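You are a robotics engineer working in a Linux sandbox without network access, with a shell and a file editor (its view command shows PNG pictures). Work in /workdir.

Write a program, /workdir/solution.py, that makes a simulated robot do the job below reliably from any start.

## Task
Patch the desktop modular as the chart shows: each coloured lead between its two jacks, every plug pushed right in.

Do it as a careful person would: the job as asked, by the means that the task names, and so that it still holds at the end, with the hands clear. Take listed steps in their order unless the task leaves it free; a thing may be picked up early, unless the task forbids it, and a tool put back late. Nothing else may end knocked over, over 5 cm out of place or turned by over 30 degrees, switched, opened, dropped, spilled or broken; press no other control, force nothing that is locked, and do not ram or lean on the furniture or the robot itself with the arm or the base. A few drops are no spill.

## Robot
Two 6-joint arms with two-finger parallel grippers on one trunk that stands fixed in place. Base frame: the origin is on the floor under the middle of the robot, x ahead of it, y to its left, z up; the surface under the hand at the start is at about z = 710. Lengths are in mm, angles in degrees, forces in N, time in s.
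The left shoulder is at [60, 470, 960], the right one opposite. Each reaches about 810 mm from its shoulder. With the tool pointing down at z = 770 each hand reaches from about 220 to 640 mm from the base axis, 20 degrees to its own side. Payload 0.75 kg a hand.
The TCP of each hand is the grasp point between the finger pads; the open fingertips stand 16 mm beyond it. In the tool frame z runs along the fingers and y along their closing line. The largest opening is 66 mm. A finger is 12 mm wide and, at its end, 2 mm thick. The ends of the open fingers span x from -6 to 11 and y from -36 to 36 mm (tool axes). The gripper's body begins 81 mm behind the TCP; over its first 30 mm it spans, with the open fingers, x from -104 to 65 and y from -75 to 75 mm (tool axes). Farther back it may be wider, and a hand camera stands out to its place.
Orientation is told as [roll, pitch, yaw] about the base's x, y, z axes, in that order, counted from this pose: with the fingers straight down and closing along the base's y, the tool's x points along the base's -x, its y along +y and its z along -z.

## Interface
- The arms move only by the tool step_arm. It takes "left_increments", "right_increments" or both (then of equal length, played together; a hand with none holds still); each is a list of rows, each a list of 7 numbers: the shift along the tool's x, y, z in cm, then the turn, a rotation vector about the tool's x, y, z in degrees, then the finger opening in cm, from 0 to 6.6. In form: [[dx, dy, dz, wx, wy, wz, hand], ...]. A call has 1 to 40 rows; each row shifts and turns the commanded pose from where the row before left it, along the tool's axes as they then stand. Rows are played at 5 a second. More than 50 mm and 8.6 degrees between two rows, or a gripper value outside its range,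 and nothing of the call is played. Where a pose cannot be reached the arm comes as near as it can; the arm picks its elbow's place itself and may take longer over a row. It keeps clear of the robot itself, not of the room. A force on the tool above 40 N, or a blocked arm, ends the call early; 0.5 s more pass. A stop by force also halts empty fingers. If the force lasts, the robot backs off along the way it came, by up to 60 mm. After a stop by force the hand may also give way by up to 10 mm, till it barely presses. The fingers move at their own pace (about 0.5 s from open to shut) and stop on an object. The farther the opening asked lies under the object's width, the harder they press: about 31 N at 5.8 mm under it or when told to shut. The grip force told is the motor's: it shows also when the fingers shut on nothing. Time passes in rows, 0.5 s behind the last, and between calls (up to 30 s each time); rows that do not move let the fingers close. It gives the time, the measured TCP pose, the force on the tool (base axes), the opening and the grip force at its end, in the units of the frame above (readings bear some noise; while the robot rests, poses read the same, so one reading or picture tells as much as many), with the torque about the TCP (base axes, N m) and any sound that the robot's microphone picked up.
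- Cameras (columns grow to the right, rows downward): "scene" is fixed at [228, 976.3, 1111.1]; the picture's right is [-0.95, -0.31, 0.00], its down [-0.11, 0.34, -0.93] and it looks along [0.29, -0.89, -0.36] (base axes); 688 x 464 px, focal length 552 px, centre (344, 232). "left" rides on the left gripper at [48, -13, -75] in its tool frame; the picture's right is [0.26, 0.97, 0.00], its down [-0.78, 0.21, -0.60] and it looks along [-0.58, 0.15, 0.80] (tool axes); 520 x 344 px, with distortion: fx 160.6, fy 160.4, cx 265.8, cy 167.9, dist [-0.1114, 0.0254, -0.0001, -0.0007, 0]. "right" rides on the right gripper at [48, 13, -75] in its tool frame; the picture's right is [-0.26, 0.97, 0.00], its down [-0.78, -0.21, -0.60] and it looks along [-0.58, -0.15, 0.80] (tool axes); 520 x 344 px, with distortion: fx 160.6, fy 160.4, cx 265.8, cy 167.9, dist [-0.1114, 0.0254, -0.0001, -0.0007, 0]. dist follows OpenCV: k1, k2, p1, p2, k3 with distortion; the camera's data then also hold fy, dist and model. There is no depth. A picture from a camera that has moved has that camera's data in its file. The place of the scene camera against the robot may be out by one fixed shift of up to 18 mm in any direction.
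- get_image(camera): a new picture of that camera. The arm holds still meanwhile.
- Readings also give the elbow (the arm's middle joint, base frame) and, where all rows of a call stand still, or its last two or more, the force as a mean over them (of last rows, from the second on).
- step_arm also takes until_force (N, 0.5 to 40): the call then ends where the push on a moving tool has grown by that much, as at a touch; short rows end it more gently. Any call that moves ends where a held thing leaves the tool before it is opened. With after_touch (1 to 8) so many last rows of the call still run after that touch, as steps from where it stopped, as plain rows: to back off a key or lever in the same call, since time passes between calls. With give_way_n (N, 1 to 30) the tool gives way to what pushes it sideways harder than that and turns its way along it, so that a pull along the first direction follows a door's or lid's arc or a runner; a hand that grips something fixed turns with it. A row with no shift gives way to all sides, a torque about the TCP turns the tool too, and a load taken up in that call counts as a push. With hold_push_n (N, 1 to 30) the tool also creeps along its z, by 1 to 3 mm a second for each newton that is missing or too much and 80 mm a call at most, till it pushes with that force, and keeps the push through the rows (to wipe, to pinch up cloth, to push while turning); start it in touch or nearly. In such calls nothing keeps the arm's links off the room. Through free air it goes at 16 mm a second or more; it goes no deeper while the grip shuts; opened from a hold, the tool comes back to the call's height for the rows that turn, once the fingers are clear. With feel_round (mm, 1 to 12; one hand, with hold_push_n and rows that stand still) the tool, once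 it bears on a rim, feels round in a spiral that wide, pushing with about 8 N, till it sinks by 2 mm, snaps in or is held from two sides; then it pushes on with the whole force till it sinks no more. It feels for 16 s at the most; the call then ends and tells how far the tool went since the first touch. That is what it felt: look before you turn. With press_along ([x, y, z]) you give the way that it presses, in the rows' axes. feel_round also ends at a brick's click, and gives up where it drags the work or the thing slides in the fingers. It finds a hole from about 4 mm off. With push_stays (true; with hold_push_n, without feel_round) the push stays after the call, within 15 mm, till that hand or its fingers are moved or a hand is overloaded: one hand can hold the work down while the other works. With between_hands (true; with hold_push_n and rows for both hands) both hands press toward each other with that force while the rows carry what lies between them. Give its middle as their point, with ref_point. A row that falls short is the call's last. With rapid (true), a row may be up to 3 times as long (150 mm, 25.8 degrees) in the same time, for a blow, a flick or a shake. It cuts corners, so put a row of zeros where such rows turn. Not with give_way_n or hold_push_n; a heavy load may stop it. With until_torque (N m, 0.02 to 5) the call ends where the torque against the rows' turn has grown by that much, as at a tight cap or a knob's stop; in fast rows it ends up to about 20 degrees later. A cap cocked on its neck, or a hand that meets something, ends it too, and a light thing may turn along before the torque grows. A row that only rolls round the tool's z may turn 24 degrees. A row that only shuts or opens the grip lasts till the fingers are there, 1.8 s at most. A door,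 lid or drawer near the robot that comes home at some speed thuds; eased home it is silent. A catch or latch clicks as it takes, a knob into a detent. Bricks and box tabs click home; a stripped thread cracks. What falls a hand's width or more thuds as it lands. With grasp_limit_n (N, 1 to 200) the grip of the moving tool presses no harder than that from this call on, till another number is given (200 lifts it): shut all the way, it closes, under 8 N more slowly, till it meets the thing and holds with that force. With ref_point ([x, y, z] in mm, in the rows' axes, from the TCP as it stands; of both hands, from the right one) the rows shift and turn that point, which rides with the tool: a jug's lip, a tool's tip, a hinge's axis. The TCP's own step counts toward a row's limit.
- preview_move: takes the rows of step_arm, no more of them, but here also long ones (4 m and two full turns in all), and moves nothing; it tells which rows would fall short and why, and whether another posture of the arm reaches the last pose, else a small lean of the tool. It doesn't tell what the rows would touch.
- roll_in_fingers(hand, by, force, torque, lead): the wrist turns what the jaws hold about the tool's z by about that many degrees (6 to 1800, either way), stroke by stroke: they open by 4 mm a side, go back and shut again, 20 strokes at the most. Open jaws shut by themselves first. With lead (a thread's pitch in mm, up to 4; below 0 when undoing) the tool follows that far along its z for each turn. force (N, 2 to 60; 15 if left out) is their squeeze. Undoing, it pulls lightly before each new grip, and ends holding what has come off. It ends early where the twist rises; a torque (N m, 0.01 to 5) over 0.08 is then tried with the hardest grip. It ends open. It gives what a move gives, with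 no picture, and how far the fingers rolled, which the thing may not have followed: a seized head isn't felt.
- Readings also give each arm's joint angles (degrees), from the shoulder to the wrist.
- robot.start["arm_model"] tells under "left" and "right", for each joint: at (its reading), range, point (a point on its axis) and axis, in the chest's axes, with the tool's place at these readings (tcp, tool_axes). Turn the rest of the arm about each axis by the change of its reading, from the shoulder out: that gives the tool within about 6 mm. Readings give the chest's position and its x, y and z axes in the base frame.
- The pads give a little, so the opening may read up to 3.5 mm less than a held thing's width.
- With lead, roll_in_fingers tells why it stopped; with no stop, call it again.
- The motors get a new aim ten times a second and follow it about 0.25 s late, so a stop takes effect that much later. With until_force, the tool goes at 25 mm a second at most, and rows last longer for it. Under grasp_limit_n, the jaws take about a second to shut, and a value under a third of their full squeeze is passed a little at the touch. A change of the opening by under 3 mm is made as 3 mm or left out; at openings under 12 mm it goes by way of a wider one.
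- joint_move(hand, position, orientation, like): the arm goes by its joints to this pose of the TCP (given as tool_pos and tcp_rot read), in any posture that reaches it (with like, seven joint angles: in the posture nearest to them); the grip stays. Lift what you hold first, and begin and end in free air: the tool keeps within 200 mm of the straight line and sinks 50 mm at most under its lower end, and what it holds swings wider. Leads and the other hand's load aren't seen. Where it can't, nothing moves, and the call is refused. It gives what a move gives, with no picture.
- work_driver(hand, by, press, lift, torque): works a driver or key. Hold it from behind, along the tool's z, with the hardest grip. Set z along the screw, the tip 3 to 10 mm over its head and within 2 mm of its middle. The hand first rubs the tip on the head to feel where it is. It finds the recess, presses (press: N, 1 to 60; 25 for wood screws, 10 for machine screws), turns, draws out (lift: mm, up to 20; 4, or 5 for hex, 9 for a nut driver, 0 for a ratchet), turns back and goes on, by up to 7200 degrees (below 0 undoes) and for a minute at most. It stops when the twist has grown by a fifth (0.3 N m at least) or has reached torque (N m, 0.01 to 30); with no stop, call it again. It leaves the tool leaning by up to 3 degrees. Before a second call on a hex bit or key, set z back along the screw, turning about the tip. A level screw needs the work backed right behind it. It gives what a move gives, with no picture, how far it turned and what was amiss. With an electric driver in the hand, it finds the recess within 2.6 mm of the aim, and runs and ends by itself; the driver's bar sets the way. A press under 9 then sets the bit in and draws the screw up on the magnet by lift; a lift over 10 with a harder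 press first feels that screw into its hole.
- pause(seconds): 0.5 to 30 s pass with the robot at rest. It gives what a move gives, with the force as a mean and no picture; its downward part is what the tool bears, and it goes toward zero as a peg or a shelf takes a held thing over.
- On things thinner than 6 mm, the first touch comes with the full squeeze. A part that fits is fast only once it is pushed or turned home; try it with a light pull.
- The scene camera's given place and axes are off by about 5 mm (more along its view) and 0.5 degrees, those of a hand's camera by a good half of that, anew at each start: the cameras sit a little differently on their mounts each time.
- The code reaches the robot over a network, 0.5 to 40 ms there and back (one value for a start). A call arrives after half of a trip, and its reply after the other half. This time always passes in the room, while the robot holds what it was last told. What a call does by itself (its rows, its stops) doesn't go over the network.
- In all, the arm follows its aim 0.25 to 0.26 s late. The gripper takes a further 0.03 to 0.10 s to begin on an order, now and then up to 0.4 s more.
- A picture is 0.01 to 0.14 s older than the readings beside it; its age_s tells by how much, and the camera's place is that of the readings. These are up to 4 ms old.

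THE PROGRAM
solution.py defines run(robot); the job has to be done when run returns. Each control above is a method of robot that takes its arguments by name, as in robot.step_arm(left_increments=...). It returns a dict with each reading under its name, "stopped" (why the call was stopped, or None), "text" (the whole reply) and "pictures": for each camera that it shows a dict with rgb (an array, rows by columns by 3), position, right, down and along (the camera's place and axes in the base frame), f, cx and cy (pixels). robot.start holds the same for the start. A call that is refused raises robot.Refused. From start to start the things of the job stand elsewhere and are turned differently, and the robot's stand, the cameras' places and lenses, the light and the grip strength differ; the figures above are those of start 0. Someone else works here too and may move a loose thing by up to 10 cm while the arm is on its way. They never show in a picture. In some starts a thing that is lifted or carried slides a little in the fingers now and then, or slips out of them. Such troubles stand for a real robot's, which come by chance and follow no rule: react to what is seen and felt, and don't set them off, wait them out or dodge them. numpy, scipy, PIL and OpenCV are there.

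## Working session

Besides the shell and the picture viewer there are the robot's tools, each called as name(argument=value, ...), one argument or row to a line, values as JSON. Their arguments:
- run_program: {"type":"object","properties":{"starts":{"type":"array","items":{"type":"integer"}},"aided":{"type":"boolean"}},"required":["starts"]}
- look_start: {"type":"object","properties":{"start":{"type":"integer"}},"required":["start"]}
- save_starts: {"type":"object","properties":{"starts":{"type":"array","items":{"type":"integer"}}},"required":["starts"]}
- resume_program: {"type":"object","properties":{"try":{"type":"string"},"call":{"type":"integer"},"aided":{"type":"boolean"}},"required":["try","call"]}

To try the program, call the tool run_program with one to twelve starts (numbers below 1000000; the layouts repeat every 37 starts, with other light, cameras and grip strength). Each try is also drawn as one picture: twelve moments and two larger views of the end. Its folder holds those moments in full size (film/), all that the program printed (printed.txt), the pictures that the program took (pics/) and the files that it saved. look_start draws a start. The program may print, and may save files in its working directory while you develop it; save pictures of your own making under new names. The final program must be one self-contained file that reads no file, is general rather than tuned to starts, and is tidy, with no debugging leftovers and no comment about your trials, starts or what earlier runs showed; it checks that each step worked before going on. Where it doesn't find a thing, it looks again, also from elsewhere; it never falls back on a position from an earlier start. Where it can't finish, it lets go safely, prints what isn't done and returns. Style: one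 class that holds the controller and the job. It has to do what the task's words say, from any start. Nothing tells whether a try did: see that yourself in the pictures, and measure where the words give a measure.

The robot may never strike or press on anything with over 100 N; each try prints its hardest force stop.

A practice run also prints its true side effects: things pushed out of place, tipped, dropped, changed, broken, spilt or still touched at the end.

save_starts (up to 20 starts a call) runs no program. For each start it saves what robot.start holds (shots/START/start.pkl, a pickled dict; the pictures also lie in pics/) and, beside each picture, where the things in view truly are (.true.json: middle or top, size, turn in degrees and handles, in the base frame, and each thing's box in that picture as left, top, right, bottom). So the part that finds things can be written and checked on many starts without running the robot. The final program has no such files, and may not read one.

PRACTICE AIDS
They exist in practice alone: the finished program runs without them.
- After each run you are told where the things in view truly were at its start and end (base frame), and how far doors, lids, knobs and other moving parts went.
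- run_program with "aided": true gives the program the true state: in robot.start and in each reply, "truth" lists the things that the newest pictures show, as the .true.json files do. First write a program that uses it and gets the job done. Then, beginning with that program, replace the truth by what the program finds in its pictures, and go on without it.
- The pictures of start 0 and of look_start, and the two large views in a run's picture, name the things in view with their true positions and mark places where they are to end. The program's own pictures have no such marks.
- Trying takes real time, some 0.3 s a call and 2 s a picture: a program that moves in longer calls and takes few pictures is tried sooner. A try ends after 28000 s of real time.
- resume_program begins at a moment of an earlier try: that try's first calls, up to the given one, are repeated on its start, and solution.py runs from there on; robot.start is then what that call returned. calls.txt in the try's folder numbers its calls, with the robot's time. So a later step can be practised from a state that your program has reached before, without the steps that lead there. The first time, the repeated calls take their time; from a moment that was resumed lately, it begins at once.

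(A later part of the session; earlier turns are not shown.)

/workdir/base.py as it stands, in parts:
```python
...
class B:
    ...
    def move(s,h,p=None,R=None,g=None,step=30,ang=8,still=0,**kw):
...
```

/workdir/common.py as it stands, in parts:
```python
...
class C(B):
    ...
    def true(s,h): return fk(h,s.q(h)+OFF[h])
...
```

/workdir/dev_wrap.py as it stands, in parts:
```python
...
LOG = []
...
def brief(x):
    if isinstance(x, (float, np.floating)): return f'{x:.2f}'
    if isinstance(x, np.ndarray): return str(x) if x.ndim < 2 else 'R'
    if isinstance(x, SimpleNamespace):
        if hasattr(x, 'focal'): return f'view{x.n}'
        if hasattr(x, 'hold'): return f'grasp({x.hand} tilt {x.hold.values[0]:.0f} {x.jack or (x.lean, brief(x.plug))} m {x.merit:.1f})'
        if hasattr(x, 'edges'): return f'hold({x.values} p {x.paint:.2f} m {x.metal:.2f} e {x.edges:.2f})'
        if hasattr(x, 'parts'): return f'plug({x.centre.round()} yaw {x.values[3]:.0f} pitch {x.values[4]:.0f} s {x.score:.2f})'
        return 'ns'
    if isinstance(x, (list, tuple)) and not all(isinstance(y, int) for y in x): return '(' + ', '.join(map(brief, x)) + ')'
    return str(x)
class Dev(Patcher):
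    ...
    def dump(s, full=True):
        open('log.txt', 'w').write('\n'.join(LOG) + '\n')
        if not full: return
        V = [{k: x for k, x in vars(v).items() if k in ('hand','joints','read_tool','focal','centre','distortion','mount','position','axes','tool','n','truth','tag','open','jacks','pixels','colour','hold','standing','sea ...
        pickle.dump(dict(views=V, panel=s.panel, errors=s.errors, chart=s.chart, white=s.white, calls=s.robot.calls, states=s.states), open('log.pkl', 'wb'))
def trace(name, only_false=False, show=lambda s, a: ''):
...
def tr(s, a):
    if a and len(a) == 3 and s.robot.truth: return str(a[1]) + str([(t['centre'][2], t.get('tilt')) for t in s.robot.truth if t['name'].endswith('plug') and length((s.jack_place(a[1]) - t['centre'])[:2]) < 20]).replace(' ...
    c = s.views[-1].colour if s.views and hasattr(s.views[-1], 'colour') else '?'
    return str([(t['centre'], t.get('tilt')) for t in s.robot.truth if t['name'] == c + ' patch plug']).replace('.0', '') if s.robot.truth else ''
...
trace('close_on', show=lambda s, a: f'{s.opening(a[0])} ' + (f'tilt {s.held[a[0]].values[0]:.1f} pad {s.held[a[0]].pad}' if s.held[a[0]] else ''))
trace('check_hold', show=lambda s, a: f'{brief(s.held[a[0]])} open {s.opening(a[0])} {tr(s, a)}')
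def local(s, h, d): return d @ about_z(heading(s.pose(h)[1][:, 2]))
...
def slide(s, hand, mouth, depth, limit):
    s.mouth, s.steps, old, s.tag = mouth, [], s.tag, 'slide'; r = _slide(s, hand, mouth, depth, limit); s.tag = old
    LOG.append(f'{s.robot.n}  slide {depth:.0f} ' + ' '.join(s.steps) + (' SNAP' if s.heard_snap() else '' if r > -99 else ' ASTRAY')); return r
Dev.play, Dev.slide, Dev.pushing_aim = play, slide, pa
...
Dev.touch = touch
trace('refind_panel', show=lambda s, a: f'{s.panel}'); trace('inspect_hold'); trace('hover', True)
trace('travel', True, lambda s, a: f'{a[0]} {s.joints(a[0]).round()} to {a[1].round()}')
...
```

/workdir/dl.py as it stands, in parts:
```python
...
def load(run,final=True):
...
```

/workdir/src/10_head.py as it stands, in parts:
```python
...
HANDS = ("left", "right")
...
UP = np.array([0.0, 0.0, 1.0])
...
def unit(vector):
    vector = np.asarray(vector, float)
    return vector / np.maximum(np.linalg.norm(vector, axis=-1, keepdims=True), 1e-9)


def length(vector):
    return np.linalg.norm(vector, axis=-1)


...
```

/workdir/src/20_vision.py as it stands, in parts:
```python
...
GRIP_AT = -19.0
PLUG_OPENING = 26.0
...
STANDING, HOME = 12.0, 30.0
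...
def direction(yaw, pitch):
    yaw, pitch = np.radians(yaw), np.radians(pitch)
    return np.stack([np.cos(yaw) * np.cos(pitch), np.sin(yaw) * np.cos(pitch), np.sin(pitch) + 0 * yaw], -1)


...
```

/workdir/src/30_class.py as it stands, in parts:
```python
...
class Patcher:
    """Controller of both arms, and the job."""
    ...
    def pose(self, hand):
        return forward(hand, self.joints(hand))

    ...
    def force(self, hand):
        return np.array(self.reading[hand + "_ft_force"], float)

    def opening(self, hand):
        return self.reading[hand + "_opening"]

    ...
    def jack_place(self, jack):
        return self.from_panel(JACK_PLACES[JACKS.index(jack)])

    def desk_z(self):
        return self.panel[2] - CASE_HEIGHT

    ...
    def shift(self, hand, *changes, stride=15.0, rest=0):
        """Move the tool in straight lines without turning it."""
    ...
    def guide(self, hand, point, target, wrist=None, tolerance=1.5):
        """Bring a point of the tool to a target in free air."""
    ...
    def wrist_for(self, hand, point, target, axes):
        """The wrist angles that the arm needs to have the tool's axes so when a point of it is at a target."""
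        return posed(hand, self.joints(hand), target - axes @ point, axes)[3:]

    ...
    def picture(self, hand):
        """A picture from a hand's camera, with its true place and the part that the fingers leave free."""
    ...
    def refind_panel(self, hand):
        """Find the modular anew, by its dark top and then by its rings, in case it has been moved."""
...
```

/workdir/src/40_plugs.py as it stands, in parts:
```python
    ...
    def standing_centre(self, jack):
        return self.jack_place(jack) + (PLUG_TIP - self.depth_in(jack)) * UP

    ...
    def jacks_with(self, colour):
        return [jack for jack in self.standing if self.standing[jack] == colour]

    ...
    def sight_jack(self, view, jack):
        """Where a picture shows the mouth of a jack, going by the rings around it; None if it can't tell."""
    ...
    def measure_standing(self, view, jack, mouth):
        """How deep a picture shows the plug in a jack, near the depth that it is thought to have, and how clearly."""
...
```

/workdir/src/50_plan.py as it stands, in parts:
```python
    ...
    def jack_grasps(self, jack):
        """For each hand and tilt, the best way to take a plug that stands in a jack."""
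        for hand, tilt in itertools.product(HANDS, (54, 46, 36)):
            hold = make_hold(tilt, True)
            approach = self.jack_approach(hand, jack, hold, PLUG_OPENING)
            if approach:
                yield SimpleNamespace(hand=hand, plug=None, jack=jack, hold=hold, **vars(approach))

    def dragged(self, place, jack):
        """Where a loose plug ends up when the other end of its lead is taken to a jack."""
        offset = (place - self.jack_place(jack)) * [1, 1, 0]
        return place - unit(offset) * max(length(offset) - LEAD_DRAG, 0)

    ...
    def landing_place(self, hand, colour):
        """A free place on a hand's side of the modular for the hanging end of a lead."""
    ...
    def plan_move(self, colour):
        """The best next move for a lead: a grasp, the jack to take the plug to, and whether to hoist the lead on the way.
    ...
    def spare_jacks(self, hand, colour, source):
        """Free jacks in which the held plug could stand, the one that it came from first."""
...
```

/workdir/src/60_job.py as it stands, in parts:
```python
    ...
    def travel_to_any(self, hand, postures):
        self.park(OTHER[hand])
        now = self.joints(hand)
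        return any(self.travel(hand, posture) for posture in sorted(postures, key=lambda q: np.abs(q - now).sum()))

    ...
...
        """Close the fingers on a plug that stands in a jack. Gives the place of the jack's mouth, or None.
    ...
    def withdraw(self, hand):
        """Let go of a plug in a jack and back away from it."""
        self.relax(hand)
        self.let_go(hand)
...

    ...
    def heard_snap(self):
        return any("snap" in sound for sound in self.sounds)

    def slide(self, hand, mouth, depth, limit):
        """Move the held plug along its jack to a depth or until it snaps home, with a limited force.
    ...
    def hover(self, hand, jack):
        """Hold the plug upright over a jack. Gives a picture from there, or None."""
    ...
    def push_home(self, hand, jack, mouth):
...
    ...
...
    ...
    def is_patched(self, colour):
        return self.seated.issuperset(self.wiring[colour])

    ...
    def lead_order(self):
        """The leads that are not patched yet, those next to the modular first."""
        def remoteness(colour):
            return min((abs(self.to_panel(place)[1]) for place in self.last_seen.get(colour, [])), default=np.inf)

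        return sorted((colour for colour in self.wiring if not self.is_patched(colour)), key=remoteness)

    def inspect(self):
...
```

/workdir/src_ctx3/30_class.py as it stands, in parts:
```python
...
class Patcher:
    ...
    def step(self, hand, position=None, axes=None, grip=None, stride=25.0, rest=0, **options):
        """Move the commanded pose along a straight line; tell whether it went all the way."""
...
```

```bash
                    self.lower(hand, hold.pad, self.point_of(hand, hold.pad), (5,), 0)
                self.close_on(hand, plug.centre, plug.axis, fussy=self.misses_at(plug) < 2)
        self.shift(hand, 60 * UP, stride=12, rest=2)
        if not (self.held[hand] and self.has_barrel(hand)):
            return False
        hold = self.measure_hold(hand, colour)
        if not (is_firm(hold) and hold.metal > 0.55 and abs(hold.values[0] - tilt) < 6):
            self.inspect_hold(hand, colour)
        return self.has_barrel(hand) and self.held[hand].paint > 0.2

    def face_standing(self, grasp):
        """Bring the open fingers before a plug in a jack and note how deep it stands, if that is clearly seen.

        Gives the place of the jack's mouth, or None, and how clearly the plug is seen.
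        """
        hand, jack, pad, axes = grasp.hand, grasp.jack, grasp.hold.pad, grasp.axes
        aim = self.standing_centre(jack) - GRIP_AT * UP
        before = aim + 22 * UP - 22 * unit(axes[:, 2] * [1, 1, 0])
        self.grip[hand] = PLUG_OPENING
        if not self.travel_to_any(hand, grasp.postures):
            return None, 0.0
        view = self.guide(hand, pad, before, self.wrist_for(hand, pad, aim, axes), 3) and self.picture(hand)
        mouth = self.sight_jack(view, jack) if view else None
        if mouth is None:
            self.shift(hand, 45 * UP)
            self.refind_panel(hand)
            if not view or self.setbacks["unseen", jack] % 2 == 0:
                self.setbacks["unseen", jack] += bool(view)
                return None, 0.0
        return mouth, self.note_depth(view, jack, mouth)

    def note_depth(self, view, jack, mouth):
        depth, clearness = self.measure_standing(view, jack, mouth)
        if clearness > 0.5:
            self.depths[jack] = min(depth, HOME)
        return clearness

    def grip_standing(self, grasp, fussy):
        """Close the fingers on a plug that stands in a jack. Gives the place of the jack's mouth, or None.

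        A plug that is repeatedly neither seen nor felt is no longer taken to be there.
        """
        hand, jack, hold = grasp.hand, grasp.jack, grasp.hold
        mouth, clearness = self.face_standing(grasp)
        if mouth is None:
            return None
        centre = mouth + (PLUG_TIP - self.depth_in(jack)) * UP
        aim = centre - GRIP_AT * UP
        outward = unit(-grasp.axes[:, 2] * [1, 1, 0])
        doubt = float(clearness < 0.3)
        if self.guide(hand, hold.pad, aim + 3 * UP + 18 * outward, tolerance=2.5) and self.guide(hand, hold.pad, aim):
            width = self.close_on(hand, centre, -UP, fussy and self.setbacks["pinched", jack] < 2)
            if self.held[hand]:
                self.missed[jack] = 0
                return np.array([*self.point_of(hand, self.held[hand].pad)[:2], mouth[2]])
            self.setbacks["pinched", jack] += width > 11
            self.depths[jack] = min(self.depths[jack] + 9 * (width < 11), HOME)
            doubt = (doubt + 1) * (width < 2)
        self.withdraw(hand)
        self.missed[jack] += doubt
        if self.missed[jack] >= 4:
            self.last_seen[self.standing[jack]] = [self.jack_place(jack)]
            self.forget(jack)
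        return None

    def forget(self, jack):
        del self.standing[jack]
        self.seated.discard(jack)
        self.missed[jack] = self.setbacks["pinched", jack] = 0

    def withdraw(self, hand):
        """Let go of a plug in a jack and back away from it."""
        self.relax(hand)
        self.let_go(hand)
        self.shift(hand, -33 * self.pose(hand)[1][:, 2] + 5 * UP, 45 * UP, stride=12)

    def tip_of(self, hand):
        return self.held[hand].centre + PLUG_TIP * self.held[hand].axis

    def heard_snap(self):
        return any("snap" in sound for sound in self.sounds)

    def slide(self, hand, mouth, depth, limit):
        """Move the held plug along its jack to a depth or until it snaps home, with a limited force.

        The pads are kept on the jack's axis, or the plug would cant; where it sticks, it is rocked.
        Gives the depth reached, or minus infinity if the plug turns out not to be in the jack.
        """
        hold, axes, idle = self.held[hand], self.pose(hand)[1], self.lag(hand)
        along = (hold.pad - hold.centre) @ hold.axis
        pad = hold.centre + along * hold.axis
        axes = swing(axes @ (hold.axis * [1, 0, 1]), -UP) @ axes
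        level = mouth + (PLUG_TIP - along) * UP
        astray = (self.point_of(hand, pad) - level) * [1, 1, 0]
        sunk = (level - self.point_of(hand, pad))[2]
        way, push, stuck = np.sign(depth - sunk), 0.0, False
        self.sounds = []
        for _ in range(18):
            if way * (depth - sunk) < 0 or push > limit or self.heard_snap():
                break
            axes = axes @ about_z(turn_vector(axes.T @ self.pose(hand)[1])[2])
            target = level - (sunk + way * (1 if stuck else 3)) * UP + astray * np.clip((13 - sunk) / 6, 0, 1)
            goal = posed(hand, self.joints(hand), target - axes @ pad, axes)
            push += 2.5 if stuck else 1.0
            sides = 3.5 * direction(np.arange(0, 405, 45.0), 0.0) if stuck and push > 7 and sunk > 8 else []
            if not self.play(hand, [self.pushing_aim(hand, pad, goal, idle, way * push, side) for side in [*sides, 0 * UP]]):
                break
            now = self.point_of(hand, pad)
            stuck, sunk = way * ((level - now)[2] - sunk) < 1.2, (level - now)[2]
            if way > 0 and length((now - target)[:2]) > 5 and not self.heard_snap():
                return -np.inf
            missing = (goal - self.joints(hand))[1] / -lead_per_newton(hand, goal, pad)[1, 2]
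            push = max(push + way * missing, push if stuck else 0)
        return sunk

    def is_caught(self, hand):
        """Whether the held plug resists a light push to either side, as it does with its tip in a jack."""
        pad, joints, idle = self.held[hand].pad, self.joints(hand), self.lag(hand)
        side = unit(self.pose(hand)[1][:, 1] * [1, 1, 0])
        give = (tool_point(hand, joints + lead_per_newton(hand, joints, pad) @ side, pad) - self.point_of(hand, pad)) @ side
        push, places = np.clip(11 / give, 1.5, 4), []
        for sense in (1, -1):
            self.play(hand, [self.pushing_aim(hand, pad, joints, idle, 0.0, sense * push * side)])
            places.append(self.point_of(hand, pad))
        self.play(hand, [self.pushing_aim(hand, pad, joints, idle, 0.0)])
        self.wiggle = (places[0] - places[1]) @ side, 2 * push * give
        return (places[0] - places[1]) @ side < 3 + push * give

    def take_standing(self, grasp):
        """Draw a plug out of the jack in which it stands."""
        hand, jack = grasp.hand, grasp.jack
        mouth = self.grip_standing(grasp, fussy=True)
        if mouth is None:
            return False
        depth = self.slide(hand, mouth, 4, 28)
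        if depth > 4:
            self.seated -= {jack} if self.popped and depth < HOME - 8 else set()
            self.depths[jack] = (self.depths[jack] + depth) / 2
            self.withdraw(hand)
            return False
        self.forget(jack)
        self.shift(hand, 55 * UP, stride=10)
        return self.has_barrel(hand)

    def hoist(self, hand, colour):
        """Lift the held plug until its lead hangs free, and set the other end down where it is easy to take."""
        place = self.landing_place(hand, colour)
        now = self.joints(hand)
        postures = inverse(hand, place + [-40, 0, 300], hold_axes(direction(0.0, 0.0), UP, 50))
        if postures:
            middle = min(postures, key=lambda q: np.abs(q - now).sum())
            top, *way = [placed(hand, middle, place + [x, y * SIDE[hand], z])
                         for x, y, z in ((80, 0, 500), (75, 0, 420), (10, 5, 340), (-80, 15, 260), (-160, 20, 190))]
            if self.travel(hand, top):
                self.play(hand, [self.command[hand]], rest=8)
                self.go(hand, way, stride=15)
                self.last_seen[colour], self.failed_picks[colour] = [place], []

    def hover(self, hand, jack):
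        """Hold the plug upright over a jack. Gives a picture from there, or None."""
        approach = self.jack_approach(hand, jack, self.held[hand])
        if not (approach and self.travel_to_any(hand, approach.postures) and self.has_barrel(hand)):
            return None
        self.setbacks[approach.mark] += 0.5
        tip, place = self.tip_of(hand), self.jack_place(jack)
        if self.guide(hand, tip, place + 22 * UP, self.wrist_for(hand, tip, place - 3 * UP, approach.axes), 2.5):
            return self.picture(hand)
        self.shift(hand, 40 * UP)
        return None

    def enter_jack(self, hand, jack):
        """Bring the held plug's tip into a jack. Gives the place of the jack's mouth and the depth, or None."""
        view = self.hover(hand, jack)
        mouth = view and self.sight_jack(view, jack)
        if view and mouth is None:
            self.shift(hand, 55 * UP)
            self.refind_panel(hand)
            view = self.hover(hand, jack)
            mouth = view and self.sight_jack(view, jack)
        if view is None:
            return None
        mouth = self.jack_place(jack) if mouth is None else mouth
        if self.setbacks[hand, jack] >= 2 or self.setbacks["push", jack]:
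            self.clear_mouth(hand, mouth, 11 + 3 * min(self.setbacks["push", jack] // 2, 3))
        depth = self.find_hole(hand, mouth)
        if depth:
            return mouth, depth
        self.shift(hand, 55 * UP)
        return None

    def clear_mouth(self, hand, mouth, radius):
        """Push any cable away from a jack by circling it with the tip of the held plug, just above the panel."""
        tip, start = self.tip_of(hand), heading(self.pose(hand)[1][:, 2]) + 90
        rim = mouth + 5 * direction(start, 0.0)
        if self.guide(hand, tip, rim + 8 * UP):
            level = np.clip(self.touch(hand, tip, rim)[2] - mouth[2], -2, 1) + 1.5
            self.creep(hand, tip, rim + level * UP)
            for outward in direction(start + np.arange(0, 361, 60), 0.0):
                spots = [mouth + level * UP + share * radius * outward for share in (1, 0.75, 0.5)]
                rooms = [min(self.clearance(hand, placed(hand, self.joints(hand), spot + 10 * UP, tip)), 1) for spot in spots]
                self.creep(hand, tip, spots[int(np.argmax(rooms))], stride=5)
            self.creep(hand, tip, self.point_of(hand, tip) + 10 * UP)

    def touch(self, hand, point, spot):
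        """Lower a point of the tool to a spot and press lightly straight down; gives where it gets to."""
        goals = [placed(hand, self.joints(hand), spot - depth * UP, point, 0.05) for depth in (-2, 0, 1.5)]
        self.play(hand, [self.pushing_aim(hand, point, goal, self.lag(hand), push) for goal, push in zip(goals, (0, 0, 2.5))], 1)
        return self.point_of(hand, point)

    def next_probe(self, hand, mouth, touches):
        """Where the hole most likely catches the held plug's tip, after some touches that missed it.

        The tip's place is least sure along the camera's line of sight; the level of the touches tells of that error.
        """
        def catch(distance):
            return 0.92 * np.exp(-(distance / 1.8) ** 4)

        sight = self.pose(hand)[1] @ (self.tip_of(hand) - camera_place(hand))
        offsets = level_grid((-8, -6), (11.1, 6.1), 0, 0.5).reshape(-1, 3)
        spots = mouth + offsets @ about_z(heading(sight)).T
        ahead = np.clip(-0.5 * (np.median([touch[2] for touch in touches]) - mouth[2]), -1.5, 2.5) if touches else 0.0
        odds = sum(share * np.exp(-0.5 * length((offsets[:, :2] - (middle + ahead, 0)) / spread) ** 2) / np.prod(spread)
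                   for share, middle, spread in ((0.7, 0.9, (1.4, 0.9)), (0.3, 2.0, (3.8, 1.7))))
        for touch in touches:
            odds = odds * (1 - catch(length((spots - touch)[:, :2])))
        return spots[np.argmax(catch(length(spots[:, None] - spots)) @ odds)]

    def find_hole(self, hand, mouth):
        """Touch the panel around a jack's mouth until the held plug goes in. Gives its depth then, or None."""
        tip = self.tip_of(hand)
        touches, levels, drift = [], [], np.zeros(3)
        for _ in range(8):
            spot = np.array([*(self.next_probe(hand, mouth, touches) - drift)[:2], np.median(levels or mouth[2])])
            if not (self.has_barrel(hand) and self.guide(hand, tip, spot + 4.5 * UP, tolerance=1.3)):
                break
            touch = self.touch(hand, tip, spot)
            if touch[2] < spot[2] - (0.9 if levels else 1.6):
                inside = max(mouth[2] - spot[2], 0) + 8
                depth = self.slide(hand, mouth, inside - 1, 3)
                if depth > inside - 1:
                    depth = self.slide(hand, mouth, STANDING, 9)
                if depth > inside:
                    return depth
                if depth < -5 or (levels and depth > mouth[2] - levels[0] + 4):
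                    break
            touches.append(touch)
            levels.append(np.clip(touch[2], mouth[2] - 6, mouth[2] + 10))
            drift = 0.5 * (drift + (touch - spot) * [1, 1, 0])
            self.creep(hand, tip, np.array([*touch[:2], max(spot[2], touch[2]) + 8]), stride=5)
        return None

    def push_home(self, hand, jack, mouth):
        """Push the held plug home. Gives the depth that it then has, or None if it isn't in the jack at all."""
        start = (mouth - self.point_of(hand, self.tip_of(hand)))[2]
        depth = self.slide(hand, mouth, HOME + 7, min(20 + 4 * self.setbacks["push", jack], 28))
        if self.heard_snap() or (start > HOME - 1.5 and depth < HOME + 5 and self.setbacks["push", jack] > 1):
            self.seated.add(jack)
            return HOME
        self.setbacks["push", jack] += 1
        self.relax(hand)
        depth = (mouth - self.point_of(hand, self.tip_of(hand)))[2]
        return min(depth, HOME - 3) if self.is_caught(hand) else None

    def insert(self, hand, jack, colour):
        """Put the held plug into a jack: home if it belongs there and its partner stands, else so far that it stands."""
        entry = self.enter_jack(hand, jack)
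        if entry:
            mouth, depth = entry
            if jack in self.wiring[colour] and self.jacks_with(colour):
                self.spy(hand, jack, mouth)
                depth = self.push_home(hand, jack, mouth)
            elif not self.is_caught(hand):
                depth = None
            if depth:
                self.standing[jack], self.depths[jack] = colour, depth
                self.withdraw(hand)
                return True
            self.shift(hand, 80 * UP, stride=8)
        self.setbacks[hand, jack] += 1
        return False

    def spy(self, hand, jack, mouth):
        pass

    def deliver(self, hand, colour, jack, source):
        """Put the held plug into a jack or, failing that, into any other. Gives the jack that took it, or None."""
        for attempt in range(4):
            if attempt > 1 or hand in self.snagged:
                jack = next(iter(self.spare_jacks(hand, colour, source)), None)
            if not (jack and self.holds_well(hand)):
                break
            if self.insert(hand, jack, colour):
                return jack
            self.inspect_hold(hand, colour)
        return None

    def lay_down(self, hand, colour):
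        """Lay the held plug on the desk where it is easy to take again, or else right below, and open the fingers."""
        hold = self.held[hand]
        for place in itertools.islice(self.resting_places(hand, colour), 4) if self.opening(hand) > 3 else ():
            if self.travel_to_any(hand, place.postures):
                wrist = self.wrist_for(hand, hold.centre, place.centre, place.axes)
                self.guide(hand, hold.centre, place.centre + 22 * UP, wrist, 3)
                self.lower(hand, hold.centre, place.centre, range(-16, 5, 4), 2.5)
                break
        for _ in range(4 * (self.opening(hand) > 3)):
            room = self.clearance(hand, self.joints(hand))
            if room > 12:
                self.shift(hand, (7 - room) * UP)
        self.last_seen[colour] = [self.point_of(hand, hold.centre)] + self.last_seen.get(colour, [])
        self.let_go(hand)
        self.shift(hand, 60 * UP)

    def push_again(self, grasp):
        """Take hold of a plug that stands in its jack, and push it home."""
        hand, jack = grasp.hand, grasp.jack
        mouth = self.grip_standing(grasp, fussy=False)
        if mouth is None:
            self.setbacks["push", jack] += 1
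        else:
            self.depths[jack] = self.push_home(hand, jack, mouth) or self.depths[jack]
            self.withdraw(hand)
        return jack in self.seated

    def move_plug(self, move, colour):
        """Carry out a move, and tell whether it went as planned. A plug that won't go home is now and then put in afresh."""
        grasp, hand = move.grasp, move.grasp.hand
        afresh = bool(grasp.jack) and grasp.jack == move.jack and not move.hoist
        if afresh and self.setbacks["push", move.jack] % 3 != 2:
            return self.push_again(grasp)
        self.setbacks["hoist", colour] += bool(grasp.jack) and move.hoist
        taken = self.take_standing(grasp) if grasp.jack else self.take_loose(grasp, colour)
        self.setbacks["push", move.jack] += afresh and not taken
        if grasp.plug and taken:
            self.last_seen[colour] = [place for place in self.last_seen[colour] if length(place - grasp.plug.centre) > 1]
        if taken and move.hoist:
            self.hoist(hand, colour)
        if taken and afresh:
            self.inspect_hold(hand, colour)
        jack = taken and move.jack and self.deliver(hand, colour, move.jack, grasp.jack)
        if jack:
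            self.last_seen[colour] = [self.dragged(place, jack) for place in self.last_seen.get(colour, [])]
        elif grasp.plug and move.jack:
            self.failed_picks[colour].append(grasp.plug.centre)
        if self.held[hand]:
            self.lay_down(hand, colour)
        return taken and jack == move.jack

    # ---- The job

    def is_patched(self, colour):
        return self.seated.issuperset(self.wiring[colour])

    def patch_lead(self, colour):
        self.in_work = colour
        for _ in range(12):
            move = None if self.is_patched(colour) else self.plan_move(colour)
            if move is None:
                break
            if not self.move_plug(move, colour):
                self.setbacks[move.grasp.mark] += 1
        if len(self.jacks_with(colour)) == 2:
            self.last_seen[colour] = []

    def lead_order(self):
        """The leads that are not patched yet, those next to the modular first."""
        def remoteness(colour):
            return min((abs(self.to_panel(place)[1]) for place in self.last_seen.get(colour, [])), default=np.inf)

        return sorted((colour for colour in self.wiring if not self.is_patched(colour)), key=remoteness)

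    def inspect(self):
        """Look over the finished patch. Plugs that seem to stand high get a close look, and are no longer taken to be home if they do.

        If a plug was heard to pop out, every plug that isn't seen to be home gets that look.
        """
        unseen, high = set(self.seated), set()
        for eye, hand in itertools.product(((-170, 110, 150), (-60, 260, 170), (-170, 20, 170)), HANDS):
            side = np.array([1, SIDE[hand], 1])
            view = unseen and self.look(hand, self.from_panel(side * eye), self.from_panel(side * [0, 90, 0]))
            for jack in list(unseen) if view else ():
                mouth = self.sight_jack(view, jack)
                depth, clearness = (0, 0) if mouth is None else self.measure_standing(view, jack, mouth)
                if clearness > 0.55 and depth > HOME - 2.5:
                    unseen.remove(jack)
                elif clearness > 0.55 and depth < HOME - 4:
                    high.add(jack)
        for jack in unseen if self.popped else unseen & high:
            for grasp in sorted(self.jack_grasps(jack), key=lambda grasp: -grasp.merit)[:2]:
                mouth, clearness = self.face_standing(grasp)
                self.shift(grasp.hand, 45 * UP)
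                if clearness > 0.5:
                    break
            else:
                self.depths[jack] -= 9 * self.popped
            if self.depths[jack] < HOME - 3:
                self.seated.remove(jack)
                self.setbacks["push", jack] = 3
        self.popped = False

    def is_done(self):
        return bool(self.wiring) and all(map(self.is_patched, self.wiring))

    def patch(self):
        for hand in HANDS:
            self.renew_command(hand)
        for hand in HANDS:
            self.calibrate(hand)
        self.wiring = self.read_chart()
        self.survey()
        for _ in range(5):
            for colour in self.lead_order():
                self.patch_lead(colour)
            if self.is_done():
                self.inspect()
            if self.is_done():
                break

    def finish(self):
        """Let go of anything, take the hands clear and tell what is left to do."""
        for hand in HANDS:
            if self.held[hand]:
                self.lay_down(hand, self.in_work)
            self.park(hand)
        if self.is_done():
            print("All leads are patched.")
        else:
            print("Not patched:", ", ".join(self.lead_order()) or "all leads")


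def run(robot):
    patcher = Patcher(robot)
    try:
        patcher.patch()
    except GiveUp as reason:
        print("Stopped because", reason)
    finally:
        patcher.finish()
E
./mk.sh && echo ok; cat dev_cfg.py; wc -l dev_wrap.py dev_all.py; cat t_plan.py | head -30
```

```text
ok
LIMIT = 3600; FINALE = False; MOVES = 32
 125 dev_wrap.py
   8 dev_all.py
 133 total
from dl import *
import json,time
class R: start={h+k:v for h in HANDS for k,v in (('_tool_pos',[400,0,900]),('_tcp_rot',[0,0,0]))}
W={'yellow':[(0,1),(1,0)],'green':[(0,2),(4,0)],'red':[(1,2),(3,0)],'blue':[(2,2),(3,1)],'orange':[(3,2),(5,0)],'purple':[(4,2),(5,1)]}
def things(n):
    T=[]
    for f in glob.glob(f'shots/{n}/pics/*.true.json'):
        for t in json.load(open(f))['things']:
            if all(t['name']!=u['name'] or length(np.array(t['centre'])-u['centre'])>5 for u in T): T.append(t)
    return T
for n in map(int,sys.argv[1:]):
    t0=time.time(); b0,V=load(f'runs/011_start{n}'); b=Patcher(R); b.panel=b0.panel; b.chart=(max(b.panel[0]+190,620),b.panel[1],0); b.wiring=W
    T=things(n); P={c:[SimpleNamespace(centre=np.array([*t['centre'][:2],b.desk_z()+t['centre'][2]-710]),axis=direction((t['yaw']+180)%180-90,0.),colour=c) for t in T if t['name']==c+' patch plug'] for c in W}
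    b.find_plugs=lambda c:P[c]; out=[]
    for c in ("yellow", "purple", "green", "orange", "red", "blue"):
        if len(P[c])<2:
            out.append(c+'?'); b.seated|=set(W[c]); b.standing.update({j:c for j in W[c]}); continue
        s=c[0].upper()+':'
        for k in range(7):
            if b.seated.issuperset(W[c]): break
            m=b.plan_move(c)
            if not m: s+=' FAIL'; break
            g,j,_=m; ap=b.jack_approach(g.hand,j,g.hold)
            if g.jack: del b.standing[g.jack]
            else:
                P[c]=[p for p in P[c] if p is not g.plug]
            for p in P[c]:
                o=(p.centre-b.jack_place(j))*[1,1,0]
                if length(o)>310: p.centre=np.array([*(b.jack_place(j)+310*unit(o))[:2],b.desk_z()+7]); p.axis=unit(o)
            b.standing[j]=c
```

```bash
cd /workdir && cat > ed.py <<'E'
def sub(f,a,b,n=1):
    f=f if '.' in f else F[f]; s=open(f).read(); assert s.count(a)>=1,(f,a); open(f,'w').write(s.replace(a,b) if n==0 else s.replace(a,b,n))
def between(f,a,b,new):
    f=f if '.' in f else F[f]; s=open(f).read(); i=s.index(a); j=s.index(b,i) if b else len(s); open(f,'w').write(s[:i]+new+s[j:])
F={'head':'src/10_head.py','vis':'src/20_vision.py','cls':'src/30_class.py','plugs':'src/40_plugs.py','plan':'src/50_plan.py','job':'src/60_job.py'}
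E
python3 - <<'E'
from ed import *
between('job','    def face_standing(','    def grip_standing','''    def arrive_at(self, hand, jack, step):
        """Come before a jack by a step that ends in a picture. Gives that picture and the jack's mouth, or twice None.

        If the picture doesn't show the jack where it should be, the modular is looked for anew.
        """
        view = step()
        mouth = view and self.sight_jack(view, jack)
        if view and mouth is None:
            self.shift(hand, 55 * UP)
            view = step() if self.refind_panel(hand) else None
            mouth = view and self.sight_jack(view, jack)
        return view, self.jack_place(jack) if view and mouth is None else mouth

    def face_standing(self, grasp):
        """Bring the open fingers before a plug that stands in a jack. Gives a picture from there, or None."""
        hand, pad, axes = grasp.hand, grasp.hold.pad, grasp.axes
        aim = self.standing_centre(grasp.jack) - GRIP_AT * UP
        before = aim + 22 * UP - 22 * unit(axes[:, 2] * [1, 1, 0])
        self.grip[hand] = PLUG_OPENING
        if not self.travel_to_any(hand, grasp.postures):
            return None
        if self.guide(hand, pad, before, self.wrist_for(hand, pad, aim, axes), 3):
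            return self.picture(hand)
        self.shift(hand, 45 * UP)
        return None

''')
sub('job','''        mouth, clearness = self.face_standing(grasp)
        if mouth is None:
            return None
        centre =''','''        view, mouth = self.arrive_at(hand, jack, lambda: self.face_standing(grasp))
        if view is None:
            return None
        depth, clearness = self.measure_standing(view, jack, mouth)
        if clearness > 0.5:
            self.depths[jack] = min(depth, HOME)
        centre =''')
between('job','''        view = self.hover(hand, jack)
        mouth = view''','        if self.setbacks[hand, jack] >= 2','''        view, mouth = self.arrive_at(hand, jack, lambda: self.hover(hand, jack))
        if view is None:
            return None
''')
sub('job','''    def heard_snap(self):
        return any("snap" in sound for sound in self.sounds)''','''    def heard(self, word):
        return any(word in sound for sound in self.sounds)''')
sub('job','self.heard_snap()','self.heard("snap")',0)
sub('job','''            self.seated -= {jack} if self.popped and depth < HOME - 8 else set()
''','''            if self.heard("pop"):
                self.seated.discard(jack)
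''')
between('job','        start = (mouth - self.point_of','            self.seated.add(jack)','''        self.slide(hand, mouth, HOME + 7, min(20 + 4 * self.setbacks["push", jack], 28))
        if self.heard("snap") or jack in self.seated:
''')
sub('job','''            if attempt > 1 or hand in self.snagged:
                jack = next(iter(self.spare_jacks(hand, colour, source)), None)
''','''            if hand in self.snagged:
                jack = source
            elif attempt > 1:
                jack = next(iter(self.spare_jacks(hand, colour, source)), None)
''')
sub('job','''        elif grasp.plug and move.jack:
''','''        elif grasp.plug and not taken:
''')
between('job','    def push_again','    def move_plug','''    def push_again(self, grasp):
        """Take hold of a plug that stands in its jack and push it; tell whether it could be gripped."""
        hand, jack = grasp.hand, grasp.jack
        mouth = self.grip_standing(grasp, fussy=False)
        if mouth is not None:
            self.depths[jack] = self.push_home(hand, jack, mouth) or self.depths[jack]
            self.withdraw(hand)
        return mouth is not None

''')
sub('job','            return self.push_again(grasp)\n','            return self.push_again(grasp) and move.jack in self.seated\n')
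between('job','    def inspect(self)','        unseen, high','''    def inspect(self):
        """Look over the finished patch, and push again any plug that seems to stand high.

        If a plug was heard to pop out, that goes for every plug that isn't seen to be home.
        """
''')
between('job','            for grasp in sorted(self.jack_grasps(jack), key','        self.popped = False','''            for grasp in sorted(self.jack_grasps(jack), key=lambda grasp: -grasp.merit)[:4]:
                if jack not in self.standing or self.push_again(grasp):
                    break
''')
f='dev_wrap.py'
sub(f,'''        if hasattr(x, 'hold'): return''','''        if hasattr(x, 'hoist'): return f'{brief(x.grasp)} to {x.jack}{" HOIST" if x.hoist else ""}'
        if hasattr(x, 'hold'): return''')
sub(f,'''p {x.paint:.2f} m {x.metal:.2f}''','''p {x.paint:.2f} m {getattr(x, "metal", 9):.2f}''')
sub(f,'''    if a and len(a) == 3 and s.robot.truth: return str(a[1])''','''    if a and len(a) == 3 and s.robot.truth and isinstance(a[1], tuple): return str(a[1])''')
sub(f,"trace('check_hold',","trace('measure_hold',")
sub(f,"show=lambda s, a: f'{brief(s.held[a[0]])} open {s.opening(a[0])} {tr(s, a)}')","show=lambda s, a: f'open {s.opening(a[0])}')")
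sub(f,'s.heard_snap()','s.heard("snap")')
sub(f,"trace('refind_panel'","""trace('is_caught', show=lambda s, a: '%.1f/%.1f' % s.wiggle); trace('hoist', show=lambda s, a: brief(s.last_seen.get(a[1])) + str(s.snagged or '')); trace('follow', True, lambda s, a: f'{a[0]} at {s.pose(a[0])[0].round()} snag {s.snagged} open {s.opening(a[0])}'); trace('deliver'); trace('forget', show=lambda s, a: a[0])
_strain = Dev.strain
def strain(s, hand):
    r = _strain(s, hand)
    if r > 12: LOG.append(f'{s.robot.n}  strain {r:.0f} F {s.force(hand).round()}')
    return r
Dev.strain = strain
def spy(s, hand, jack, mouth):
    if SPY: old, s.tag = s.tag, 'spy'; v = s.picture(hand); v.mouth = mouth; s.tag = old
Dev.spy = spy; SPY = True
trace('refind_panel'""")
sub(f,"'hold','standing','seated')}","'hold','standing','seated','mouth')}")
E
cat > lg.py <<'E'
import sys,re
run=sys.argv[1]; lo,hi=(int(sys.argv[2]),int(sys.argv[3])) if len(sys.argv)>3 else (0,1e9); FULL=len(sys.argv)>4
num=lambda s:[float(x) for x in re.findall(r'-?\d+\.?\d*(?:e-?\d+)?',s)]
out=[]
for l in open(f'runs/{run}/log.txt').read().split('\n'):
    m=re.match(r'(\d+) +(\S+) *(.*)',l)
    if not m:
        if l.strip(): out.append('\n'+l[:200])
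        continue
    n,k,r=int(m[1]),m[2],m[3]
    if not lo<=n<=hi: continue
    pre,_,res=r.rpartition('->'); res=res.strip(); t=None
    if k=='====': t=f'\n{n} {r.split()[0][:3]}:'
    elif k=='plan_move':
        g=re.match(r'grasp\((\w)\w+ tilt (\S+) (.*) m (\S+)\) to (.*)',res)
        if not g: t='NO MOVE'
        else:
            v=num(g[3]); src=f'{v[0]:.0f}{v[1]:.0f}' if len(v)==2 else f'[{v[2]:.0f},{v[3]:.0f}'+(f',{v[4]:.0f}' if v[4]>722 else '')+f' y{(v[5]+180)%360-180:.0f}'+(f' r{v[0]:.0f}' if v[0] else '')+']'
            t=f'{g[1].upper()}{g[2]} {src} m{g[4]}>'+re.sub(r'[(), ]','',g[5])
    elif k=='find_plugs': t=('notfound'+re.sub(r'[ ]','',pre)) if res=='()' else (f'F{re.sub(" ","",pre)}' if FULL else None)
    elif k=='measure_hold':
        v=num(res); t=f'C{v[0]:.0f},{v[1]:.0f}'+('' if v[-3]>.5 and v[-2]>.55 and v[-1]>.6 else f'(p{v[-3]:.1f} m{v[-2]:.1f} e{v[-1]:.1f})')
    elif k=='measure_standing':
        v=num(res); z=num(pre)[2:]; t=f'M{v[0]:.0f}@{v[1]:.1f}'+(f'/{784-z[0]:.0f}'+(f't{z[1]:.0f}' if z[1]>4 else '') if z else '')
    elif k=='close_on': w=float(res); t=None if 11.2<w<13 else f'width{w:.1f}'
    elif k=='T': v=num(r); t=f'T({v[0]:.1f},{v[1]:.1f},{v[2]:.1f})' if FULL else f'T{v[2]:.0f}'
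    elif k=='slide':
        st=r.split(); tail=[x for x in st if x in('SNAP','ASTRAY')]; d=st[0]; st=[x if FULL else re.sub(r'\(.*','',x) for x in st[1:] if x not in tail]
        if FULL: t=f's{d} '+' '.join(st+tail)
        elif d in('37','4'): t=('push' if d=='37' else 'pull')+(st[-1] if st else '-')+''.join(tail)
        elif st: t='s'+st[-1]+''.join(tail)
    elif k=='is_caught': t=f'W{pre.strip()}'+('' if res=='True' else 'FALSE')
    elif k=='STOP': t='OOR' if 'out of reach' in r else 'FORCE' if 'passed its limit' in r else 'STOP:'+r[35:90]
    elif k=='heard': t=None if 'snap' in r else 'heard '+r
    elif k in('take_loose','take_standing'): t=None if res=='True' else k+'FAIL'
    elif k=='grip_standing': t='gripFAIL' if res=='None' else None
    elif k=='enter_jack': t='enterFAIL' if res=='None' else None
    elif k=='deliver': t='' if res=='None' else '='+re.sub(r'[(), ]','',res)
    elif k=='hoist': t='hoist'+str([round(x) for x in num(pre)[:2]]).replace(' ','')+(' SNAG' if '{' in pre else '')
    elif k=='lay_down': t='LAY'+str([round(x) for x in num(pre)[:3]]).replace(' ','')
    elif k=='guide': v=num(pre); t=f'guideFAIL({v[0]:.0f},{v[1]:.0f},{v[2]:.0f})'
    elif k=='follow': t='SNAG'+str([round(x) for x in num(pre)[:3]]).replace(' ','') if '{' in pre else None
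    elif k=='lower': t='L'+str(num(pre)[:3]).replace(' ','') if FULL else None
    elif k=='ring': t='R'+r.replace('  ',' ') if FULL else None
    elif k=='calibrate': t='P'+str([round(x) for x in num(pre)[:4]]).replace(' ','') if lo==0 and not out else None
    elif k in('survey','read_chart','lead_order','swing_to'): t=None
    elif k in('clear_mouth','inspect_hold','hover','travel','inspect'): t=k+('FAIL' if k in('hover','travel') else '')
    elif k=='strain': t='strain'+r.split()[0]
    elif k=='refind_panel': t='refind'+str([round(x) for x in num(pre)[:4]]).replace(' ','')+res[0]
    else: t=k+' '+r[:100]
    if t: out.append(t)
print(re.sub(r'(T-?\d+)( T-?\d+)+',lambda m:'T'+m[0].replace(' T',',')[1:],' '.join(out)))
E
cat > t_plan.py <<'E'
from dl import *
import json,time,job
class R: start={**{h+k:v for h in HANDS for k,v in (('_tool_pos',[400,0,900]),('_tcp_rot',[0,0,0]),('_joint angles',[30,18,0,85,0,78,30]))}}
W={'yellow':[(0,1),(1,0)],'green':[(0,2),(4,0)],'red':[(1,2),(3,0)],'blue':[(2,2),(3,1)],'orange':[(3,2),(5,0)],'purple':[(4,2),(5,1)]}
def things(n):
    T=[]
    for f in glob.glob(f'shots/{n}/pics/*.true.json'):
        for t in json.load(open(f))['things']:
            if all(t['name']!=u['name'] or length(np.array(t['centre'])-u['centre'])>5 for u in T): T.append(t)
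    return T
job.HOIST_COST=float(sys.argv[1])
for n in map(int,sys.argv[2:]):
    t0=time.time(); b0,V=load(f'runs/011_start{n}'); b=Patcher(R); b.panel=b0.panel; b.chart=(max(b.panel[0]+190,620),b.panel[1],0); b.wiring=W
    T=things(n); P={c:[SimpleNamespace(centre=np.array([*t['centre'][:2],b.desk_z()+t['centre'][2]-710]),axis=direction((t['yaw']+180)%180-90,0.),colour=c) for t in T if t['name']==c+' patch plug'] for c in W}
    for c in W:
        if len(P[c])<2: s=1 if c in('yellow','orange','blue') else -1; P[c]=[SimpleNamespace(centre=np.array([620,b.panel[1]+s*y,b.desk_z()+7]),axis=direction(0.,0.),colour=c) for y in (380,420)]
    b.find_plugs=lambda c,thorough:P[c]; b.last_seen={c:[p.centre for p in P[c]] for c in W}; out=[]; N=0
    for c in b.lead_order():
        s=c[0].upper()+':'
        for k in range(8):
            if b.is_patched(c): break
            m=b.plan_move(c); N+=1
            if not m: s+=' FAIL'; break
            g,j=m.grasp,m.jack; s+=f' {g.hand[0]}{g.hold.values[0]:.0f}{"H" if m.hoist else ""}>{j[0]}{j[1]}'+(f'({m.grasp.merit:.1f})' if g.merit<.8 else '')
            if g.jack: del b.standing[g.jack]
            else: P[c]=[p for p in P[c] if p is not g.plug]
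            for p in P[c]:
                if m.hoist: p.centre,p.axis=b.landing_place(g.hand,c),direction(0.,0.)
                o=(p.centre-b.jack_place(j))*[1,1,0]
                if length(o)>245: p.centre=b.dragged(p.centre,j); p.axis=unit(o)
            if j in W[c] and b.jacks_with(c): b.seated.add(j)
            b.standing[j]=c; b.depths[j]=12; b.last_seen[c]=[p.centre for p in P[c]]
        out.append(s)
    print(n,b.panel.round(),N,f'{time.time()-t0:.0f}s',' | '.join(out))
E
./mk.sh dev_cfg.py dev_all.py && python3 t_plan.py 0.5 0 2 5 8 && python3 t_plan.py -5 0 2 5 8
```

```text
0 [393.  58. 743.  -3.] 19 23s Y: l33H>01 l45>10 l36>01 | P: r45>51 r45>42 r36>51 | O: l40H>02 l45>32 l46>50 | G: r45H>40 r25>52(0.6) l46>02 l54>40 | R: r45>52 r33>12 l54>30 | B: l45>00 l40>22 l54>31
2 [411. -53. 742.   5.] 18 20s Y: l45H>01 l45>10 l36>01 | P: r45H>51 r45>42 r36>51 | O: l45H>02 l45>32 r36>50 | G: r45>40 r25>02(0.6) r54>40 | R: r45H>52 r45>30 r54>12 | B: l45>00 l40>22 l54>31
5 [485. -52. 744.   2.] 24 31s Y: l45H>01 l45>10 l36>01 | P: r45H>51 r45>42 r36>51 | G: r45H>40 r45>02 r54>40 | O: l45H>12 l45>32 r36>50 | R: r45H>30 l36H>12(0.7) l45>30 l36>12 | B: l45>22 r54H>31 r54H>31 r54H>31 r54H>31 r54H>31 r54H>31 r54H>31
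8 [ 423. -116.  743.    2.] 19 21s P: r45H>51 r45>42 r36>51 | Y: l45>10 l45>01 r36>10 | G: r45>40 r33>02 r54>40 | B: l45H>11 l45>22 r54>31 | O: l45H>11 r36H>50 r45>32 r36>50 | R: r45H>52 r45>30 r36>12
0 [393.  58. 743.  -3.] 19 21s Y: l33H>01 l45>10 l36>01 | P: r45H>51 r45>42 r36>51 | O: l40H>02 l45>32 l46>50 | G: r45H>40 r25>52(0.6) l46>02 l54>40 | R: r45H>52 r33>12 l54>30 | B: l45H>00 l45>22 l54>31
2 [411. -53. 742.   5.] 18 19s Y: l45H>01 l45>10 l36>01 | P: r45H>51 r45>42 r36>51 | O: l45H>02 l45>32 r36>50 | G: r45H>40 r45>02 r54>40 | R: r45H>52 r45>30 r54>12 | B: l45H>00 l45>31 l46>22
5 [485. -52. 744.   2.] 19 19s Y: l45H>01 l45>10 l36>01 | P: r45H>51 r45>42 r36>51 | G: r45H>40 r45>02 r54>40 | O: l45H>12 l45>32 r36>50 | R: r45H>30 l36H>12(0.7) l45>30 l36>12 | B: l45H>00 l45>22 l46>31
8 [ 423. -116.  743.    2.] 19 20s P: r45H>51 r45>42 r36>51 | Y: l45H>01 l45>10 l36>01 | G: r45H>40 r45>02 r54>40 | B: l45H>11 l45>22 r54>31 | O: l45H>11 r36H>50 r45>32 r36>50 | R: r45H>52 r45>30 r36>12
```

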